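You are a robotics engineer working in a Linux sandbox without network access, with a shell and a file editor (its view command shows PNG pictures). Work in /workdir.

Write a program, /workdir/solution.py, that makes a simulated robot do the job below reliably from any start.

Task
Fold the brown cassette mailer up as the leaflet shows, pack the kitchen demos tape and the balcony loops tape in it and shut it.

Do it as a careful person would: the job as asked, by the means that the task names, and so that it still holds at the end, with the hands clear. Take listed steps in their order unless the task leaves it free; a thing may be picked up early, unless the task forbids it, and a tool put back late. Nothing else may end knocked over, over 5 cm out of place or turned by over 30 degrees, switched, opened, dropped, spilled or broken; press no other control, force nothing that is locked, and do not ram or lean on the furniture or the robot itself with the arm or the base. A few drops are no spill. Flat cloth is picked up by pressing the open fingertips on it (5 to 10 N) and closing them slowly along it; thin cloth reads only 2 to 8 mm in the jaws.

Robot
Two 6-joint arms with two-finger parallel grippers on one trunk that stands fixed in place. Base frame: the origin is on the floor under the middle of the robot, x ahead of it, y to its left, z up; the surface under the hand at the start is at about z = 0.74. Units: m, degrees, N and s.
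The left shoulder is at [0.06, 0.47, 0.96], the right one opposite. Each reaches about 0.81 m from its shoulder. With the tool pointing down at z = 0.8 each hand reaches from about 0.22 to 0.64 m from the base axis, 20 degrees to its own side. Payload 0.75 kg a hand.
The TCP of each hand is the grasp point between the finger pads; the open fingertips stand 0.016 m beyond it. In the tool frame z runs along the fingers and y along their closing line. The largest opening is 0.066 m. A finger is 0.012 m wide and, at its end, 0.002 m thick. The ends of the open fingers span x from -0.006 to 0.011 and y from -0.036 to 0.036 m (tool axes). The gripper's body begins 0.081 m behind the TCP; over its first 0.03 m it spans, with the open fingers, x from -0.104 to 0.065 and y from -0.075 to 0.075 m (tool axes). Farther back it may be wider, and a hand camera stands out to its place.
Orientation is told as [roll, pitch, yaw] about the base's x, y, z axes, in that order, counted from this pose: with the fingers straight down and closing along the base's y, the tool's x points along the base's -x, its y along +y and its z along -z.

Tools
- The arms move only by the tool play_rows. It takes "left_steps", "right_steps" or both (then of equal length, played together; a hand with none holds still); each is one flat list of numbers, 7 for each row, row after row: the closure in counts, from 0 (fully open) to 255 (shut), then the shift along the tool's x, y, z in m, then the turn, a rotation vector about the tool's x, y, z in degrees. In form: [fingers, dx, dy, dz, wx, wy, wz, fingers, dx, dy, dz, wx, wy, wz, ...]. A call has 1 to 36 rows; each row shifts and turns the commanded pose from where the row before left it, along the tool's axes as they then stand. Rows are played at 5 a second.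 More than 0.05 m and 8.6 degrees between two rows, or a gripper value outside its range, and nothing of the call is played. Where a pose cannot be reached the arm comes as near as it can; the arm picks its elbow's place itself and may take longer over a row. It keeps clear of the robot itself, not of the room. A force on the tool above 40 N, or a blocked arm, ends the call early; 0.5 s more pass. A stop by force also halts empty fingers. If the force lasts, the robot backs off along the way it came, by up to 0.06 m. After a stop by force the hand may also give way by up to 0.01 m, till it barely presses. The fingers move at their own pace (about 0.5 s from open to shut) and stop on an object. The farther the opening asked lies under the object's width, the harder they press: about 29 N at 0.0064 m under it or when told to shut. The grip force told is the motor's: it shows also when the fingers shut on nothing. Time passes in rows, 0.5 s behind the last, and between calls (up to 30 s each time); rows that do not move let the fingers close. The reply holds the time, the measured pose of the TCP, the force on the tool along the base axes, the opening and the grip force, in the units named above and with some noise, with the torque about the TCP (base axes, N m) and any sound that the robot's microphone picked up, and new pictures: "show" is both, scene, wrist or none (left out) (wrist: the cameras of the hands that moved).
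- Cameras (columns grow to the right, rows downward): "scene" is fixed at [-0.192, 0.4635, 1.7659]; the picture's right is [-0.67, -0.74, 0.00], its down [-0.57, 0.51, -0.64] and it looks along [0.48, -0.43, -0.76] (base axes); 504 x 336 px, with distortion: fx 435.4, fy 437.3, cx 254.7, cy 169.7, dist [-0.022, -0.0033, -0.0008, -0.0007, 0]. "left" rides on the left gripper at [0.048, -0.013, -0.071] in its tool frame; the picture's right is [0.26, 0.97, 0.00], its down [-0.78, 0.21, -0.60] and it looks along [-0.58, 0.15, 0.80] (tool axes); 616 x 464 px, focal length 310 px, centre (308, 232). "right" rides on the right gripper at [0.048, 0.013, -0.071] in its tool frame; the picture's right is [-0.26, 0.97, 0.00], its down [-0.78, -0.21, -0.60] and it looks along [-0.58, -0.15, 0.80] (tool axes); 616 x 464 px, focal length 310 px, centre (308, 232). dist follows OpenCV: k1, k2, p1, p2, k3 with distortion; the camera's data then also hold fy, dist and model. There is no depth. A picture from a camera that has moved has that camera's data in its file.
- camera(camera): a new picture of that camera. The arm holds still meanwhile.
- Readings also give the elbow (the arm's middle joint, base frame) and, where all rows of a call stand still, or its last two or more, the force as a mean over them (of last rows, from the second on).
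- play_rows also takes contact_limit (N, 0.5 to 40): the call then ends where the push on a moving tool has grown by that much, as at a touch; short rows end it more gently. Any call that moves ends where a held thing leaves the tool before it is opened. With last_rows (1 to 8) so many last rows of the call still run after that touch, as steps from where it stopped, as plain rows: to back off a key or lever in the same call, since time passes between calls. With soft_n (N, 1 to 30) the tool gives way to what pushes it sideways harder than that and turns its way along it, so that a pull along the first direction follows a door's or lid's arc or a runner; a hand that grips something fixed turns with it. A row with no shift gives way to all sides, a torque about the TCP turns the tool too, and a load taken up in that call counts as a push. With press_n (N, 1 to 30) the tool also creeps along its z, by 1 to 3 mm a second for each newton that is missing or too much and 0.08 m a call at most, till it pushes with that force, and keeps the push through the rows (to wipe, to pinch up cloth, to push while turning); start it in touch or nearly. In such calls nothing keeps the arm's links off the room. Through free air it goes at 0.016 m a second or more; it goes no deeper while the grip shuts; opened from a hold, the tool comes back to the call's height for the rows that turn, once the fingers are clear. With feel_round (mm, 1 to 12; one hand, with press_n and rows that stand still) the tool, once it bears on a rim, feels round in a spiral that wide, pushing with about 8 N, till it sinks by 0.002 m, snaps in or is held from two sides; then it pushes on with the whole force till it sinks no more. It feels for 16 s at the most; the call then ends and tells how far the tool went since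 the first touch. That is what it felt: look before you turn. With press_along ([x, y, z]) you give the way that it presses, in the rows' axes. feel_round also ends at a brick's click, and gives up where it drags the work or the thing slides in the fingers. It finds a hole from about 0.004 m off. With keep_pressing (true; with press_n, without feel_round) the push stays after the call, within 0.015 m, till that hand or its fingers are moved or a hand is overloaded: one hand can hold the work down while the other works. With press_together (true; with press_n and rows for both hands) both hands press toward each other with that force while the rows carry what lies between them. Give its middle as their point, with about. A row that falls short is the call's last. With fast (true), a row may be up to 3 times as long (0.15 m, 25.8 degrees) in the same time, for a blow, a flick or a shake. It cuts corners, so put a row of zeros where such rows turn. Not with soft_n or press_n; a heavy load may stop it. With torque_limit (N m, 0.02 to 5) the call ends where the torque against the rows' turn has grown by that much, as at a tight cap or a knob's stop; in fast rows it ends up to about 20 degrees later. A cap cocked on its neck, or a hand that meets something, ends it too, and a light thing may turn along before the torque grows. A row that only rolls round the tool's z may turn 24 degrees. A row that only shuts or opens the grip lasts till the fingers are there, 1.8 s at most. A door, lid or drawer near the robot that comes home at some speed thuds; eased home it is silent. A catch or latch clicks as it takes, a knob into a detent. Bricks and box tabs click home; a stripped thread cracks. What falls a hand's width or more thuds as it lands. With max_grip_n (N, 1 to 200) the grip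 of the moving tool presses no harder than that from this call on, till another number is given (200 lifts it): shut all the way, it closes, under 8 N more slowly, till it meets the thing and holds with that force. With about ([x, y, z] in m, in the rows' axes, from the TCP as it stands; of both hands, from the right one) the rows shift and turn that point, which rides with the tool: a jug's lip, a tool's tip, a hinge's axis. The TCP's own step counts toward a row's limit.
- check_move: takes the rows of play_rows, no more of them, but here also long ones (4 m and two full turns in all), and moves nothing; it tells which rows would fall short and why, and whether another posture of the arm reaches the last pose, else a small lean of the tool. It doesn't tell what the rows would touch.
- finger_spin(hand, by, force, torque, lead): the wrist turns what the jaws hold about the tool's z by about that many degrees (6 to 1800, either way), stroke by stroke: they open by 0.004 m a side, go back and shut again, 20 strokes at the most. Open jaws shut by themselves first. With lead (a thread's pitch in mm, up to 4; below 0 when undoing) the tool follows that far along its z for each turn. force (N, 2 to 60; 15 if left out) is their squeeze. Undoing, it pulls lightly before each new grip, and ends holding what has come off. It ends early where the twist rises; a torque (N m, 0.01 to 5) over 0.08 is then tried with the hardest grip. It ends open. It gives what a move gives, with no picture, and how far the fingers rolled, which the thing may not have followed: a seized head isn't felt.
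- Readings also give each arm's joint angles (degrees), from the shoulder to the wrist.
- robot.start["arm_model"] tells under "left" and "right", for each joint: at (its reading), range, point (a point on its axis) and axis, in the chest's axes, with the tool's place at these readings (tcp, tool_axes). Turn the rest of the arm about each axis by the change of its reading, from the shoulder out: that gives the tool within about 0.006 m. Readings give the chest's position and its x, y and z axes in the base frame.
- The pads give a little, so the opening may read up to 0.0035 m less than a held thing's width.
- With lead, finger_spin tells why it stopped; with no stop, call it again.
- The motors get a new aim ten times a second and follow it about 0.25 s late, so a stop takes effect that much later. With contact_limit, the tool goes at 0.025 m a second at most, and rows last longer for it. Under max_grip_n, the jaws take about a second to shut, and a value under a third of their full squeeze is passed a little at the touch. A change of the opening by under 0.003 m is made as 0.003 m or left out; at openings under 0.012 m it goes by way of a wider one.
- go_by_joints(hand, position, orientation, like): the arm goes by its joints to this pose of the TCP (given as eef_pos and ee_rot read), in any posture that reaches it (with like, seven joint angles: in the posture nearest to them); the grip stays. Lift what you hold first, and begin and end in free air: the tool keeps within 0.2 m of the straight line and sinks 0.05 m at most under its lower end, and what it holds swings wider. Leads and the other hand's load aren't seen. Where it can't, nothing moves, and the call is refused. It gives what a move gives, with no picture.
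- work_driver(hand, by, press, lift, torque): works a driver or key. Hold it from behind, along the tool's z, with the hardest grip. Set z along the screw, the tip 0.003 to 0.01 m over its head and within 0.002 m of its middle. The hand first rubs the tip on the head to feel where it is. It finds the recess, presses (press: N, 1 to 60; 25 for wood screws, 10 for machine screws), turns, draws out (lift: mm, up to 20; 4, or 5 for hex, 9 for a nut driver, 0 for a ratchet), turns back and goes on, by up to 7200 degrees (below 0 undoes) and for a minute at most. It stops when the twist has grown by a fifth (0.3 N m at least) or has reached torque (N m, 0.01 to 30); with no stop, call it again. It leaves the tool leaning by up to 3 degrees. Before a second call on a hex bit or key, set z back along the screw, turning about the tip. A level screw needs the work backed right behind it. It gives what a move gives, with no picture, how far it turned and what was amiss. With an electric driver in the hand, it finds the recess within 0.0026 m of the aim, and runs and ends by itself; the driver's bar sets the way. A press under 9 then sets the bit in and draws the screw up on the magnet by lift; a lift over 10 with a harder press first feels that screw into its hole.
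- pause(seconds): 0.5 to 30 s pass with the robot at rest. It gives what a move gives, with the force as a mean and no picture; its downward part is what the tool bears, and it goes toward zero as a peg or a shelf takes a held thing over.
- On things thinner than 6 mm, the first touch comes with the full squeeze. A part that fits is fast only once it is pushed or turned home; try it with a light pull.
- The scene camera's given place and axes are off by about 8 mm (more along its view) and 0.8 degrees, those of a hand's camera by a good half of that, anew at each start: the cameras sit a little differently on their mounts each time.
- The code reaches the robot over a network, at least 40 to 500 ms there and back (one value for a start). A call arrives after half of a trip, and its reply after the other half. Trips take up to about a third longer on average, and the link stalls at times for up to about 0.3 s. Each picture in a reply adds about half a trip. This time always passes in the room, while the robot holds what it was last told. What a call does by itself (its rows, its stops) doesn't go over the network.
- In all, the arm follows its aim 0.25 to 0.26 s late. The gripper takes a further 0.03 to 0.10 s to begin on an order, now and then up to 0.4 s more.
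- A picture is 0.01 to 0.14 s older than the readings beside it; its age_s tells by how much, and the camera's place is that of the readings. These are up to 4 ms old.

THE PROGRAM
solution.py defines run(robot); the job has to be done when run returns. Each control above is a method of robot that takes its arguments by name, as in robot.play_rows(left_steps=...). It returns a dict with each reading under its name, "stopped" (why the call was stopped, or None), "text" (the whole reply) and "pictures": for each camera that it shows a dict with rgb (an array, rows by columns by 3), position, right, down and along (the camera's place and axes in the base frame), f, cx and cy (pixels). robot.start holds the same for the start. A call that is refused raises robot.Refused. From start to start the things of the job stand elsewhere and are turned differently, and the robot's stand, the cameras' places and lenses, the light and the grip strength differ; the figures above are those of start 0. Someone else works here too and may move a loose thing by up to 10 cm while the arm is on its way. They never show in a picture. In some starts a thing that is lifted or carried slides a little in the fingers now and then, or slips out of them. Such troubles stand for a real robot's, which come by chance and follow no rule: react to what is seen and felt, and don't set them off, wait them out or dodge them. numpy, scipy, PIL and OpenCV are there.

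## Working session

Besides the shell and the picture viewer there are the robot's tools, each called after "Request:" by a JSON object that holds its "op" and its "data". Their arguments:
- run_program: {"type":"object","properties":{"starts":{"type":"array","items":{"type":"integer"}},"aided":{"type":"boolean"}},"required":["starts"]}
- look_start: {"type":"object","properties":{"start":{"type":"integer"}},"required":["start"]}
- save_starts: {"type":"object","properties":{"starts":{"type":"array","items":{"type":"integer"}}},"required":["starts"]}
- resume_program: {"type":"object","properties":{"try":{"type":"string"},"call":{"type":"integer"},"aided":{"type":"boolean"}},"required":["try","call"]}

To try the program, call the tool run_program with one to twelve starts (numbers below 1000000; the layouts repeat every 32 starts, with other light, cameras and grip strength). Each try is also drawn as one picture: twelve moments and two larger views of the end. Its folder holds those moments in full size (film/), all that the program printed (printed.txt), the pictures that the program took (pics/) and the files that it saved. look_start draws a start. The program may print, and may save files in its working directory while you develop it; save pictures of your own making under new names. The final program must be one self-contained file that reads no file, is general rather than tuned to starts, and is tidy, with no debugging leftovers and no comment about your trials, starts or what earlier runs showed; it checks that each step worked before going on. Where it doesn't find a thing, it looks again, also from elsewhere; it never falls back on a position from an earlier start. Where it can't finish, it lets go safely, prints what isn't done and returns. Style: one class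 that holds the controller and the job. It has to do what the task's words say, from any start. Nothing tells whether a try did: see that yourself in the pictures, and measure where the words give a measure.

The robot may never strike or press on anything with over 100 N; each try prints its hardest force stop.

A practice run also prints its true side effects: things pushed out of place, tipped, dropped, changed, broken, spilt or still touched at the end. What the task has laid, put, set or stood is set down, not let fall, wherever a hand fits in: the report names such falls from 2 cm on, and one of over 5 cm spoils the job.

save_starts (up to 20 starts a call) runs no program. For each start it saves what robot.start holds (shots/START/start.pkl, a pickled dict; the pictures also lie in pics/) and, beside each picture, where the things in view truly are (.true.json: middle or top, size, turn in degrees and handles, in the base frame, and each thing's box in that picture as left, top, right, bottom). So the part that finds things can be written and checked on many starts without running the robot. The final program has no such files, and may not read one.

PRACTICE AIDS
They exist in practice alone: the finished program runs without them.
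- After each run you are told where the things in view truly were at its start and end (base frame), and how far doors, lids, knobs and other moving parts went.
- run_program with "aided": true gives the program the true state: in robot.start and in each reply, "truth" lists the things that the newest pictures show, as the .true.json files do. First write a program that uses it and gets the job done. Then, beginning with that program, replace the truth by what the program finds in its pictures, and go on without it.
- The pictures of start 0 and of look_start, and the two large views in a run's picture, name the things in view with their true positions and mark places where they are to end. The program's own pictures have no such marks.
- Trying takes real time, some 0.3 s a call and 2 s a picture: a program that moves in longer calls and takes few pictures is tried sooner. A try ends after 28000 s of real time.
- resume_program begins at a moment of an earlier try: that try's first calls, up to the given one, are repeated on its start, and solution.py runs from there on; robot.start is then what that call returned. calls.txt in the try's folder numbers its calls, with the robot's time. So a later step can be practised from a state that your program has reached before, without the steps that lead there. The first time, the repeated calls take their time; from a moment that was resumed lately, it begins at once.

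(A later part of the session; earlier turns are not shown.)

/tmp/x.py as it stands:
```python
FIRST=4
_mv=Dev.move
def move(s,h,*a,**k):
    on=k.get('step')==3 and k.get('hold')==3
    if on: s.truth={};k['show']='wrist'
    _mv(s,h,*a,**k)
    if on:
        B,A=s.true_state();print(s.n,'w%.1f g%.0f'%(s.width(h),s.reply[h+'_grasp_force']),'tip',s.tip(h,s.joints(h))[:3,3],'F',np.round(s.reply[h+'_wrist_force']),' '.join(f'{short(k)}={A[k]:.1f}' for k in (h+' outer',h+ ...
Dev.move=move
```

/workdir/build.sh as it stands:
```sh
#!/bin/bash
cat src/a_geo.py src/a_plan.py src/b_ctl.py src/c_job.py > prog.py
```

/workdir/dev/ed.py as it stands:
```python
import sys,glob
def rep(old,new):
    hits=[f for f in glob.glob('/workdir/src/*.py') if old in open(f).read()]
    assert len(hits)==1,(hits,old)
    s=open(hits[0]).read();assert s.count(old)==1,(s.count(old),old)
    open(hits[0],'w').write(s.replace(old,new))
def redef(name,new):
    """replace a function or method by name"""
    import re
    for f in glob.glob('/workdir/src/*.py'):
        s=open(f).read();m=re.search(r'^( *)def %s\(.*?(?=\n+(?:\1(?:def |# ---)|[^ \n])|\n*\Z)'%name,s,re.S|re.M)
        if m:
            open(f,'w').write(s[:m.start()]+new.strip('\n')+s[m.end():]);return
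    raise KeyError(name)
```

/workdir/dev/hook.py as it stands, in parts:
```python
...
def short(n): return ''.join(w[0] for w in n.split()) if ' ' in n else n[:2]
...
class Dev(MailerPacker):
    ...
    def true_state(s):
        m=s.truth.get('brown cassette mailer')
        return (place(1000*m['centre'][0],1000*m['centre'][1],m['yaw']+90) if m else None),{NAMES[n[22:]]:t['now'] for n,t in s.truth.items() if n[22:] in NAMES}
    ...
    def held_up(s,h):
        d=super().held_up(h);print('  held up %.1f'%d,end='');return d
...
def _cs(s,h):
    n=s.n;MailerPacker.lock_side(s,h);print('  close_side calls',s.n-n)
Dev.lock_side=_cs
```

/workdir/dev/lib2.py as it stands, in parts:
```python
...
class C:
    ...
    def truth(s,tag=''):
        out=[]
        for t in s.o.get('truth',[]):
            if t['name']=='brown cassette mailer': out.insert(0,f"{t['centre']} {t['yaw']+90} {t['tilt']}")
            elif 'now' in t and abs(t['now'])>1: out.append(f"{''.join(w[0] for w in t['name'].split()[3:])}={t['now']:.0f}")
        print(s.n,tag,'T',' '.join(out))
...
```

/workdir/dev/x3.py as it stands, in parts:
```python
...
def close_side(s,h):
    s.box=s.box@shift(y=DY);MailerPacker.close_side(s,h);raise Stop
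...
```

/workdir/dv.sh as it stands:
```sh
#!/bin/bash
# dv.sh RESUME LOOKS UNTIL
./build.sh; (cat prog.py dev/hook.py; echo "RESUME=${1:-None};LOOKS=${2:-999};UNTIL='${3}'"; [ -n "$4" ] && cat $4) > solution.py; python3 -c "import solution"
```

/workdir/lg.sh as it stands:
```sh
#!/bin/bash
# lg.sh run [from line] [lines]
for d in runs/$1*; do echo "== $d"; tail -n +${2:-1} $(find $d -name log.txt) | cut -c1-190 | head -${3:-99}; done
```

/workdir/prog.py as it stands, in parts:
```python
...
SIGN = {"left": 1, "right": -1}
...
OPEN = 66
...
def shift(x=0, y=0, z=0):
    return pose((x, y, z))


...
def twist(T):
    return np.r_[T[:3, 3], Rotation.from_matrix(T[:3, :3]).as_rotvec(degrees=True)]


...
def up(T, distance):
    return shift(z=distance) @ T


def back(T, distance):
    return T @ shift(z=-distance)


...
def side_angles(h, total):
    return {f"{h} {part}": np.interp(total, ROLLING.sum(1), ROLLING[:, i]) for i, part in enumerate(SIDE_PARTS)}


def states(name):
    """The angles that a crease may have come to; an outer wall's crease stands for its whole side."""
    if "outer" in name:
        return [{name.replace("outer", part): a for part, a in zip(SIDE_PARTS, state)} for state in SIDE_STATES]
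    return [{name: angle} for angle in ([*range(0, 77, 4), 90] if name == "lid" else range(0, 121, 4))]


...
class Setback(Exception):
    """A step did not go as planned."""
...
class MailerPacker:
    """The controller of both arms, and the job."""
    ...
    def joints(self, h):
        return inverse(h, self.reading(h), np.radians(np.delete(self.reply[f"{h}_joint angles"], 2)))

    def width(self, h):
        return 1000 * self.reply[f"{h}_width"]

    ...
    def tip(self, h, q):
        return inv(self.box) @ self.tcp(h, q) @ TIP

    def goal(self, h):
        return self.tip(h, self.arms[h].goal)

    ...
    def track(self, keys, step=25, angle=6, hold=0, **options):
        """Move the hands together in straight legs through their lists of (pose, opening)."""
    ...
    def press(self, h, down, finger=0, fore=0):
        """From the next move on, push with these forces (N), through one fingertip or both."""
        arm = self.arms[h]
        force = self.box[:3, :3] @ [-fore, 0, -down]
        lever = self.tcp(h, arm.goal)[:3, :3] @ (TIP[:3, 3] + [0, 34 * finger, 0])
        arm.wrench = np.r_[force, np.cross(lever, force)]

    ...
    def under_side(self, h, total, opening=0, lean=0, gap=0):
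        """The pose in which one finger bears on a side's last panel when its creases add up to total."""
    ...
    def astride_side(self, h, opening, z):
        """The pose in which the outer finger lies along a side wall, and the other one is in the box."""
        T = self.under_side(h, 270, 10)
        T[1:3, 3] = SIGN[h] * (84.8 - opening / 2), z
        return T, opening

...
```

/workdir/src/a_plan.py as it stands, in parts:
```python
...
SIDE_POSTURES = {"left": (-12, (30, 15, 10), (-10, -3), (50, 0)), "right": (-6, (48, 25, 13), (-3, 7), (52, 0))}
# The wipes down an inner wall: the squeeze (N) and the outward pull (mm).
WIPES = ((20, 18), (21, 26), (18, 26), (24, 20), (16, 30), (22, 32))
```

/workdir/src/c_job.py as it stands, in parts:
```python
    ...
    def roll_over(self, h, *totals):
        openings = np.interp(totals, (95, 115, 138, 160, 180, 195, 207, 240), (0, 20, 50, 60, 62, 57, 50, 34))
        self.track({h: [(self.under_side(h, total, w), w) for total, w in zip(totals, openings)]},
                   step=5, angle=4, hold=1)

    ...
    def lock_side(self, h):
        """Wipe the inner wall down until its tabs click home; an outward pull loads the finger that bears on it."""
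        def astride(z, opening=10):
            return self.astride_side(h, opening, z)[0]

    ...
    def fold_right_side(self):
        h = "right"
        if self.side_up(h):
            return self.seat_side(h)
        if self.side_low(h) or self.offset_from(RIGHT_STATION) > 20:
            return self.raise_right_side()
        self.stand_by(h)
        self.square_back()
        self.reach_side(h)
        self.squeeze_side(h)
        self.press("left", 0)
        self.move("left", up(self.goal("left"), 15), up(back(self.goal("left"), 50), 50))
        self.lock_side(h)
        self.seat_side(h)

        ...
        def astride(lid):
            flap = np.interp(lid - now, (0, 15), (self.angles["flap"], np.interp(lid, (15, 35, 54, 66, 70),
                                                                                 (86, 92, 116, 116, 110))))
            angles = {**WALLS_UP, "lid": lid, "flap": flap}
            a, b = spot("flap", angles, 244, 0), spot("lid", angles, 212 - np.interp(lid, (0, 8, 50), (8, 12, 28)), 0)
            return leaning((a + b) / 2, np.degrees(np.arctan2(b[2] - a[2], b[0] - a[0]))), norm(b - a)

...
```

```bash
cd /workdir; ./lg.sh 084
```

```text
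== runs/084_start83
  squared fr=86 ba=93 lbe=81 lfe=86
297 w8.4 g21 tip [-12.2 -93.   10.1] F [ 4. 12. 19.] ro=90.1 rt=66.3 ri=113.6 ba=89.8 fr=85.7
  held up 6.1303 w8.4 g23 tip [ -14.6 -101.2    8.5] F [ 2. 13. 17.] ro=90.1 rt=68.0 ri=112.0 ba=88.7 fr=85.6
  held up 4.5309 w8.4 g23 tip [ -13.9 -100.     9.6] F [ 2. 13. 20.] ro=90.1 rt=67.9 ri=112.1 ba=88.2 fr=85.6
  held up 5.6315 w8.4 g19 tip [-14.3 -94.8   8. ] F [ 2. 13. 17.] ro=90.0 rt=68.3 ri=111.7 ba=87.4 fr=84.9
  held up 4.0321 w8.4 g23 tip [ -13.2 -102.8    9. ] F [ 2. 12. 19.] ro=90.1 rt=66.5 ri=113.4 ba=86.8 fr=84.8
  held up 5.0327 w8.4 g19 tip [ -13.5 -105.9    9.4] F [ 2. 13. 19.] ro=90.0 rt=69.8 ri=110.3 ba=85.3 fr=84.3
  held up 5.4Setback: the right inner wall did not click home
341 t928 box 347,125,-5 e[-11.2   7.5   0.2] q0.71 c1 fr=85 ba=70 li=0/-8 lfe=84/85 lbe=85/78 rfe=82/88 ro=52/52 rt=42/41 ri=69/68
  squared fr=84 ba=93 lbe=78 lfe=85
  356 STOP stopped in row 7 (right hand): the force on the tool passed its limit at 40 N (t
Setback: stopped in row 7 (right hand): the force on the tool passed its limit at 40 N (the readings are from after the stop); the commanded pose is now the measured one
368 t985 box 369,149,-5 e[-11.9   7.9   0.5] q0.71 c1 fr=73/73 ba=72/76 li=0/-7 lfe=90/82 lbe=85/71 ro=51/52 rt=42/41 ri=69/69
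stopped by hook
```

```bash
cd /workdir; cat > dev/wp.py <<'EOF'
FIRST=4
def st(s,tag,h='right'):
    B,A=s.true_state();m=s.truth.get('brown cassette mailer')
    print(s.n,tag,'w%.1f g%.0f'%(s.width(h),s.reply[h+'_grasp_force']),'tip',s.tip(h,s.joints(h))[:3,3],'F',np.round(s.reply[h+'_wrist_force']),'' if B is None else (twist(inv(s.box)@B)[[0,1,5]],m['centre'][2]),' '.join(f'{short(k)}={A[k]:.1f}' for k in (h+' outer',h+' top',h+' inner','back','front') if k in A))
def squeeze_side(s,h):
    astride,s.clicks=partial(s.astride_side,h),0
    def mv(tag,*a,**k): s.truth={};s.move(h,*a,show='both',**k);st(s,tag,h)
    def tk(tag,keys,**k): s.truth={};s.track({h:keys},show='both',**k);st(s,tag,h)
    EXP(s,h,astride,mv,tk);raise Stop
Dev.squeeze_side=squeeze_side
EOF
cat > /tmp/e1.py <<'EOF'
def EXP(s,h,astride,mv,tk):
    s.roll_over(h,195,207,218,228,238);mv('rolled',hold=1)
    tk('a',[astride(28,26),astride(24,29)],step=3,angle=4,hold=2)
    tk('b',[astride(20,32),astride(16,34)],step=3,angle=4,hold=2)
    mv('grip',astride(10,35)[0],opening=0,hold=11,max_grip_n=20)
    s.press(h,27)
    for z in (32,24,12,4):
        mv('wipe',shift(y=-8)@astride(10,z)[0],step=3,hold=2)
EOF
cat dev/wp.py /tmp/e1.py > /tmp/x.py; ./dv.sh "('081_start83',276)" 1 "" /tmp/x.py
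```

```text
(no output)
```

Request:
{"op": "resume_program", "data": {"try": "081_start83", "call": 276, "aided": true}}

```text
start 83: the program ran to its end; ended at 834 s after 23 calls; force stops 0; side effects: tape mailer right side is still touched; tape mailer right inner is still touched; tape mailer left back ear is still touched; picture: runs/085_start83/film.png
truly, at the start (base frame, m): brown cassette mailer middle [0.328, 0.07, 0.741], turned -113.0 degrees; kitchen demos tape middle [0.434, -0.173, 0.784], turned -87.0 degrees; brown cassette mailer inside top [0.331, 0.069, 0.743], turned -113.0 degrees; balcony loops tape middle [0.438, -0.253, 0.784], turned -87.0 degrees; brown cassette mailer left outer wall middle [0.371, 0.174, 0.741], turned to -0.0 degrees (shut 90.0, open 0.0); brown cassette mailer right inner wall middle [0.259, -0.092, 0.741], turned to 0.0 degrees (shut 90.0, open 0.0); brown cassette mailer left front ear middle [0.294, 0.196, 0.741], turned to -0.0 degrees (shut 90.0, open 0.0); brown cassette mailer left wall top middle [0.384, 0.204, 0.741], turned to 0.0 degrees (shut 90.0, open 0.0); brown cassette mailer front wall middle [0.253, 0.102, 0.741], turned to 0.0 degrees (shut 90.0, open 0.0); brown cassette mailer right wall top middle [0.272, -0.063, 0.741], turned to 0.0 degrees (shut 90.0, open 0.0); tape stand middle [0.436, -0.213, 0.753], turned -87.0 degrees; brown cassette mailer left back ear middle [0.441, 0.134, 0.741], turned to 0.0 degrees (shut 90.0, open 0.0); brown cassette mailer right back ear middle [0.362, -0.055, 0.741], turned to 0.0 degrees (shut 90.0, open 0.0); brown cassette mailer back wall middle [0.403, 0.039, 0.741], turned to -0.0 degrees (shut 90.0, open 0.0); brown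 cassette mailer left inner wall middle [0.396, 0.233, 0.741], turned to 0.0 degrees (shut 90.0, open 0.0); brown cassette mailer right outer wall middle [0.284, -0.033, 0.741], turned to -0.0 degrees (shut 90.0, open 0.0)
truly, at the end (base frame, m): brown cassette mailer middle [0.353, 0.112, 0.741], turned -96.0 degrees; brown cassette mailer inside top [0.357, 0.112, 0.743], turned -96.0 degrees; balcony loops tape middle [0.438, -0.253, 0.784], turned -87.0 degrees; brown cassette mailer right inner wall middle [0.344, 0.036, 0.772], turned to 98.7 degrees (shut 90.0, open 0.0); brown cassette mailer right outer wall middle [0.344, 0.029, 0.771], turned to 89.8 degrees (shut 90.0, open 0.0); brown cassette mailer right wall top middle [0.344, 0.032, 0.8], turned to 81.7 degrees (shut 90.0, open 0.0); brown cassette mailer left back ear middle [0.394, 0.198, 0.769], turned to 63.8 degrees (shut 90.0, open 0.0); brown cassette mailer left front ear middle [0.331, 0.197, 0.77], turned to 85.6 degrees (shut 90.0, open 0.0); brown cassette mailer left outer wall middle [0.365, 0.224, 0.744], turned to 5.1 degrees (shut 90.0, open 0.0); brown cassette mailer left wall top middle [0.368, 0.256, 0.747], turned to 1.0 degrees (shut 90.0, open 0.0); brown cassette mailer left lid wing middle [0.421, 0.198, 0.85], turned to 0.2 degrees (shut 90.0, open 0.0); brown cassette mailer left inner wall middle [0.372, 0.287, 0.751], turned to 0.7 degrees (shut 90.0, open 0.0); brown cassette mailer front wall middle [0.299, 0.118, 0.77], turned to 87.6 degrees (shut 90.0, open 0.0); brown cassette mailer back wall middle [0.405, 0.106, 0.771], turned to 90.1 degrees (shut 90.0, open 0.0); brown cassette mailer lid middle [0.411, 0.106, 0.85], turned to -7.5 degrees (shut 90.0, open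 0.0); mailer leaflet middle [0.749, 0.117, 0.873], turned -95.0 degrees
truly, parts that move: brown cassette mailer left outer wall turns from 90 (shut) to 0 (open) degrees: -0 at the start, -0 to 9.7 on the way, 5.1 at the end; brown cassette mailer right inner wall turns from 90 (shut) to 0 (open) degrees: 0 at the start, 0 to 121 on the way, 98.7 at the end; brown cassette mailer left front ear turns from 90 (shut) to 0 (open) degrees: -0 at the start, -0 to 85.8 on the way, 85.6 at the end; brown cassette mailer left wall top turns from 90 (shut) to 0 (open) degrees: 0 at the start, 0 to 1.2 on the way, 1 at the end; brown cassette mailer front wall turns from 90 (shut) to 0 (open) degrees: 0 at the start, 0 to 87.6 on the way, 87.6 at the end; brown cassette mailer right wall top turns from 90 (shut) to 0 (open) degrees: 0 at the start, 0 to 81.7 on the way, 81.7 at the end; brown cassette mailer left back ear turns from 90 (shut) to 0 (open) degrees: 0 at the start, 0 to 87.5 on the way, 63.8 at the end; brown cassette mailer right back ear turns from 90 (shut) to 0 (open) degrees: 0 at the start, 0 to 89.5 on the way, 89.5 at the end
0 setbacks; stopped by hook
```

```bash
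cd /workdir; ./lg.sh 085
```

```text
== runs/085_start83
  squared fr=86 ba=93 lbe=81 lfe=86
291 rolled w36.1 g3 tip [ -3.9 -63.5  38.3] F [-1. -4.  5.] (array([16. ,  5.2, -2.3]), 0.741) ro=84.8 rt=41.8 ri=95.5 fr=85.6
292 a w26.0 g16 tip [ -4.5 -66.2  43. ] F [3. 7. 1.] (array([15.5, -0.8, -2.3]), 0.744) ro=86.4 rt=35.0 ri=107.7 fr=85.6
  293 STOP stopped in row 5 (right hand): the held thing left the tool; the commanded pose 
294 b w14.3 g1 tip [ -4.9 -75.1  38.5] F [-4. -9. -1.] (array([14.7, -3.9, -2.3]), 0.742) ro=89.6 rt=48.6 ri=117.4 ba=91.4 fr=85.7
295 grip w8.1 g20 tip [ -3.8 -79.1  38.1] F [ 6. 12. -3.] (array([14.9, -5.9, -1.3]), 0.742) ro=90.5 rt=58.3 ri=121.0 ba=91.3 fr=85.7
296 wipe w8.1 g20 tip [ -6.4 -86.   36.7] F [ 7. 15. 14.] (array([ 12.4, -12.1,  -1.3]), 0.742) ro=90.4 rt=60.3 ri=119.3 ba=91.3 fr=85.7
297 wipe w8.4 g20 tip [ -6.1 -86.1  36.6] F [-5. -7. 26.] (array([ 12.4, -12.1,  -1.3]), 0.742) ro=90.4 rt=61.3 ri=118.3 ba=91.3 fr=85.7
  298 heard click, click
298 wipe w9.0 g21 tip [ -5.5 -85.3  31.2] F [-3. -4. 30.] (array([ 12.4, -12.1,  -1.3]), 0.741) ro=90.4 rt=81.1 ri=99.2 ba=90.0 fr=86.9
299 wipe w9.0 g19 tip [ -4.9 -85.9  17.9] F [-3. -5. 25.] (array([ 12.4, -12.1,  -1.3]), 0.741) ro=89.8 rt=81.7 ri=98.7 ba=90.1 fr=87.6
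stopped by hook
```

```bash
cd /workdir; python3 - <<'EOF'
from prog import *
np.set_printoptions(precision=1,suppress=True)
s=MailerPacker.__new__(MailerPacker)
for t in (160,180,195,207,218,228,238,250):
    w=np.interp(t,(95, 115, 138, 160, 180, 195, 207, 240), (0, 20, 50, 60, 62, 57, 50, 34))
    T=s.under_side('right',t,w);print(t,w,side_angles('right',t).values(),'mid',T[:3,3],'in',(T@shift(y=w/2+1))[:3,3],(T@shift(y=-w/2-1))[:3,3],T[:3,2].round(2)*100)
print(s.astride_side('right',28,26)[0][:3])
EOF
```

```text
160 60.0 dict_values([np.float64(90.0), np.float64(50.85714285714286), np.float64(19.142857142857142)]) mid [-11.4 -71.8  72.1] in [ -16.8 -101.4   64.8] [ -6.  -42.2  79.4] [  9.  22. -97.]
180 62.0 dict_values([np.float64(90.0), np.float64(68.0), np.float64(22.0)]) mid [ -9. -67.  57.] in [-12.  -97.9  49.5] [ -6.  -36.   64.5] [ 10.  22. -97.]
195 57.0 dict_values([np.float64(90.0), np.float64(77.44444444444444), np.float64(27.555555555555557)]) mid [ -7.1 -65.   46.7] in [ -8.1 -93.9  40.8] [ -6.  -36.2  52.7] [ 11.  20. -97.]
207 50.0 dict_values([np.float64(90.0), np.float64(85.0), np.float64(32.0)]) mid [ -5.7 -64.1  39. ] in [ -5.4 -89.7  34.4] [ -6.  -38.4  43.5] [ 12.  17. -98.]
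218 44.666666666666664 dict_values([np.float64(90.0), np.float64(87.61904761904762), np.float64(40.38095238095238)]) mid [ -5.8 -65.3  33. ] in [ -5.6 -88.4  29.9] [ -6.  -42.1  36.1] [ 12.  13. -98.]
228 39.81818181818182 dict_values([np.float64(90.0), np.float64(90.0), np.float64(48.0)]) mid [ -5.9 -67.5  28.1] in [ -5.8 -88.3  26.1] [ -6.  -46.6  30.1] [ 12.  10. -99.]
238 34.96969696969697 dict_values([np.float64(90.0), np.float64(90.0), np.float64(58.0)]) mid [ -5.9 -70.5  24.1] in [ -5.9 -89.   23. ] [ -6.  -52.1  25.2] [ 12.   6. -99.]
250 34.0 dict_values([np.float64(90.0), np.float64(90.0), np.float64(70.0)]) mid [ -6.  -76.3  16.5] in [ -5.9 -94.3  15.9] [ -6.  -58.4  17.1] [ 12.   3. -99.]
[[  1.    0.    0.1  -6. ]
 [  0.   -1.    0.  -70.8]
 [  0.1   0.   -1.   26. ]]
```

```bash
cd /workdir; cat > /tmp/e1.py <<'EOF'
def EXP(s,h,astride,mv,tk):
    s.roll_over(h,195,207,218,228);mv('rolled',hold=1)
    tk('a',[astride(34,27),astride(28,25)],step=3,angle=4,hold=2)
    tk('b',[astride(24,23),astride(20,22)],step=3,angle=4,hold=2)
    tk('c',[astride(17,21),astride(13,20)],step=3,angle=4,hold=2)
    mv('grip',astride(10,20)[0],opening=0,hold=11,max_grip_n=20)
    s.press(h,27)
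    for z in (16,4):
        mv('wipe',shift(y=-8)@astride(10,z)[0],step=3,hold=2)
EOF
cat dev/wp.py /tmp/e1.py > /tmp/x.py; ./dv.sh "('081_start83',276)" 1 "" /tmp/x.py
```

```text
(no output)
```

Request:
{"op": "resume_program", "data": {"try": "081_start83", "call": 276, "aided": true}}

```text
start 83: the program ran to its end; ended at 829 s after 20 calls; force stops 0; side effects: tape mailer right side is still touched; tape mailer right inner is still touched; tape mailer left back ear is still touched; picture: runs/086_start83/film.png
truly, at the start (base frame, m): brown cassette mailer middle [0.328, 0.07, 0.741], turned -113.0 degrees; kitchen demos tape middle [0.434, -0.173, 0.784], turned -87.0 degrees; brown cassette mailer inside top [0.331, 0.069, 0.743], turned -113.0 degrees; balcony loops tape middle [0.438, -0.253, 0.784], turned -87.0 degrees; brown cassette mailer left outer wall middle [0.371, 0.174, 0.741], turned to -0.0 degrees (shut 90.0, open 0.0); brown cassette mailer right inner wall middle [0.259, -0.092, 0.741], turned to 0.0 degrees (shut 90.0, open 0.0); brown cassette mailer left front ear middle [0.294, 0.196, 0.741], turned to -0.0 degrees (shut 90.0, open 0.0); brown cassette mailer left wall top middle [0.384, 0.204, 0.741], turned to 0.0 degrees (shut 90.0, open 0.0); brown cassette mailer front wall middle [0.253, 0.102, 0.741], turned to 0.0 degrees (shut 90.0, open 0.0); brown cassette mailer right wall top middle [0.272, -0.063, 0.741], turned to 0.0 degrees (shut 90.0, open 0.0); tape stand middle [0.436, -0.213, 0.753], turned -87.0 degrees; brown cassette mailer left back ear middle [0.441, 0.134, 0.741], turned to 0.0 degrees (shut 90.0, open 0.0); brown cassette mailer right back ear middle [0.362, -0.055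, 0.741], turned to 0.0 degrees (shut 90.0, open 0.0); brown cassette mailer back wall middle [0.403, 0.039, 0.741], turned to -0.0 degrees (shut 90.0, open 0.0); brown cassette mailer left inner wall middle [0.396, 0.233, 0.741], turned to 0.0 degrees (shut 90.0, open 0.0); brown cassette mailer right outer wall middle [0.284, -0.033, 0.741], turned to -0.0 degrees (shut 90.0, open 0.0)
truly, at the end (base frame, m): brown cassette mailer middle [0.357, 0.115, 0.742], turned -95.0 degrees; brown cassette mailer inside top [0.361, 0.114, 0.744], turned -95.0 degrees; balcony loops tape middle [0.438, -0.253, 0.784], turned -87.0 degrees; brown cassette mailer right inner wall middle [0.35, 0.038, 0.772], turned to 100.1 degrees (shut 90.0, open 0.0); brown cassette mailer right outer wall middle [0.349, 0.031, 0.771], turned to 89.7 degrees (shut 90.0, open 0.0); brown cassette mailer right wall top middle [0.35, 0.034, 0.8], turned to 80.3 degrees (shut 90.0, open 0.0); brown cassette mailer left back ear middle [0.399, 0.203, 0.771], turned to 59.1 degrees (shut 90.0, open 0.0); brown cassette mailer left front ear middle [0.334, 0.2, 0.772], turned to 83.0 degrees (shut 90.0, open 0.0); brown cassette mailer left outer wall middle [0.368, 0.226, 0.746], turned to 5.6 degrees (shut 90.0, open 0.0); brown cassette mailer left wall top middle [0.37, 0.258, 0.75], turned to 0.9 degrees (shut 90.0, open 0.0); brown cassette mailer left lid wing middle [0.42, 0.201, 0.853], turned to 0.7 degrees (shut 90.0, open 0.0); brown cassette mailer front wall middle [0.303, 0.119, 0.771], turned to 86.8 degrees (shut 90.0, open 0.0); brown cassette mailer left inner wall middle [0.373, 0.29, 0.754], turned to 0.7 degrees (shut 90.0, open 0.0); brown cassette mailer back wall middle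 [0.41, 0.109, 0.772], turned to 89.1 degrees (shut 90.0, open 0.0); brown cassette mailer lid middle [0.412, 0.108, 0.851], turned to -0.6 degrees (shut 90.0, open 0.0); mailer leaflet middle [0.749, 0.117, 0.873], turned -95.0 degrees
truly, parts that move: brown cassette mailer left outer wall turns from 90 (shut) to 0 (open) degrees: -0 at the start, -0 to 9.7 on the way, 5.6 at the end; brown cassette mailer right inner wall turns from 90 (shut) to 0 (open) degrees: 0 at the start, 0 to 110 on the way, 100.1 at the end; brown cassette mailer left front ear turns from 90 (shut) to 0 (open) degrees: -0 at the start, -0 to 85.8 on the way, 83 at the end; brown cassette mailer left wall top turns from 90 (shut) to 0 (open) degrees: 0 at the start, 0 to 1.2 on the way, 0.9 at the end; brown cassette mailer front wall turns from 90 (shut) to 0 (open) degrees: 0 at the start, 0 to 86.8 on the way, 86.8 at the end; brown cassette mailer right wall top turns from 90 (shut) to 0 (open) degrees: 0 at the start, 0 to 80.3 on the way, 80.3 at the end; brown cassette mailer left back ear turns from 90 (shut) to 0 (open) degrees: 0 at the start, 0 to 83.7 on the way, 59.1 at the end; brown cassette mailer right back ear turns from 90 (shut) to 0 (open) degrees: 0 at the start, 0 to 89.4 on the way, 89.4 at the end
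0 setbacks; stopped by hook
```

```bash
cd /workdir; ./lg.sh 086
```

```text
== runs/086_start83
  squared fr=86 ba=93 lbe=78 lfe=86
289 rolled w40.3 g2 tip [ -4.6 -60.3  44.5] F [2. 1. 6.] (array([17.8,  7.4, -1.3]), 0.741) ro=80.6 rt=57.8 ri=66.8 fr=85.7
290 a w28.3 g0 tip [ -6.1 -68.   33.6] F [ 1.  4. -0.] (array([16.5, -0.7, -1.3]), 0.741) ro=87.0 rt=68.7 ri=78.7 fr=85.7
291 b w19.9 g1 tip [ -5.8 -71.9  27.5] F [ 5. 12. -1.] (array([16.6, -2.7, -1.3]), 0.741) ro=88.5 rt=78.2 ri=84.4 fr=85.7
  292 STOP stopped in row 4 (right hand): the held thing left the tool; the commanded pose 
293 c w13.2 g1 tip [ -4.5 -75.9  27.3] F [-4. -9.  1.] (array([17.8, -4.6, -1.3]), 0.742) ro=89.4 rt=70.1 ri=103.1 ba=89.3 fr=85.7
294 grip w8.4 g23 tip [ -4.  -77.9  27.2] F [ 2.  4. -2.] (array([17.8, -4.6, -0.3]), 0.742) ro=90.0 rt=70.1 ri=110.0 ba=89.1 fr=85.7
295 wipe w8.4 g24 tip [ -4.9 -83.1  26.8] F [ 6. 14. 18.] (array([16.1, -8.8, -0.3]), 0.742) ro=89.9 rt=70.5 ri=109.6 ba=89.1 fr=85.7
  296 heard click, click
296 wipe w8.4 g24 tip [ -4.7 -83.3  25.6] F [-4. -6. 32.] (array([16.1, -8.8, -0.3]), 0.742) ro=89.7 rt=80.2 ri=100.1 ba=89.1 fr=85.7
stopped by hook
```

```bash
cd /workdir; python3 - <<'EOF'
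import sys,re; sys.path.insert(0,'dev')
from ed import *
redef('squeeze_side','''    def wipe_side(self, h, squeeze, pull):
        """Grip both walls and slide down them; the outward pull loads the finger that takes the inner wall along."""
        self.move(h, self.astride_side(h, 10, self.goal(h)[2, 3])[0], opening=0, hold=11, max_grip_n=squeeze)
        self.press(h, 27)
        with suppress(Setback):
            self.move(h, shift(y=SIGN[h] * pull) @ self.astride_side(h, 10, 4)[0], step=3, hold=3)
        self.press(h, 0)
        self.move(h, up(self.goal(h), max(self.held_up(h), 0) + 3), hold=1)
        self.move(h, self.astride_side(h, 10, self.goal(h)[2, 3])[0], step=10, hold=2)
''')
redef('lock_side','''    def close_side(self, h):
        """Roll the inner wall down, close the fingers on it as they sink, and wipe it down until its tabs click."""
        astride, self.clicks = partial(self.astride_side, h), 0
        self.roll_over(h, *(222, 230) if h in self.creased else (195, 207, 218, 228))
        self.creased.append(h)
        self.track({h: [astride(*stop) for stop in ((34, 27), (28, 25), (24, 23), (20, 22), (17, 21), (13, 19))]},
                   step=2, angle=4, hold=2)
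        self.wipe_side(h, 20, 8)
        for squeeze, pull in ((20, 20), (16, 26), (23, 14)):
            if self.clicks >= 2 or self.width(h) > 12:
                break
            self.move(h, opening=16, hold=2)
            self.move(h, astride(10, 38)[0])
            self.wipe_side(h, squeeze, pull)
        locked = 7 < self.width(h) < 12 and self.clicks
        self.move(h, opening=22 if locked else OPEN, hold=4, max_grip_n=200)
        self.move(h, astride(0, 100)[0], shift(-40, 50 * SIGN[h]) @ astride(0, 135)[0])
        if not locked:
            self.angles.update(states(f"{h} outer")[-2])
            raise Setback(f"the {h} inner wall did not click home")
        self.angles.update({**side_angles(h, 270), f"{h} front ear": 90, f"{h} back ear": 90})
''')
rep('''        self.squeeze_side(h)
        self.press("left", 0)
        self.move("left", up(self.goal("left"), 15), up(back(self.goal("left"), 50), 50))
        self.lock_side(h)
''','''        self.close_side(h)
        self.press("left", 0)
        self.move("left", up(self.goal("left"), 15), up(back(self.goal("left"), 50), 50))
''')
rep('''        self.squeeze_side(h)
        self.lock_side(h)
''','''        self.close_side(h)
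''')
rep('''# The wipes down an inner wall: the squeeze (N) and the outward pull (mm).
WIPES = ((20, 18), (21, 26), (18, 26), (24, 20), (16, 30), (22, 32))
''','')
p='/workdir/dev/hook.py';s=open(p).read()
s=s.replace("lock_side","close_side")
open(p,'w').write(s)
EOF
cat > dev/tr2.py <<'EOF'

_mv=Dev.move
def move(s,h,*a,**k):
    on=k.get('step')==3 and k.get('hold')==3 or k.get('hold')==11
    if on: s.truth={};k['show']='wrist'
    _mv(s,h,*a,**k)
    if on:
        B,A=s.true_state();print(s.n,'w%.1f g%.0f'%(s.width(h),s.reply[h+'_grasp_force']),'tip',s.tip(h,s.joints(h))[:3,3],'F',np.round(s.reply[h+'_wrist_force']),' '.join(f'{short(k)}={A[k]:.1f}' for k in (h+' outer',h+' top',h+' inner','back','front') if k in A))
Dev.move=move
EOF
./dv.sh None 45 "" dev/tr2.py
```

```text
(no output)
```

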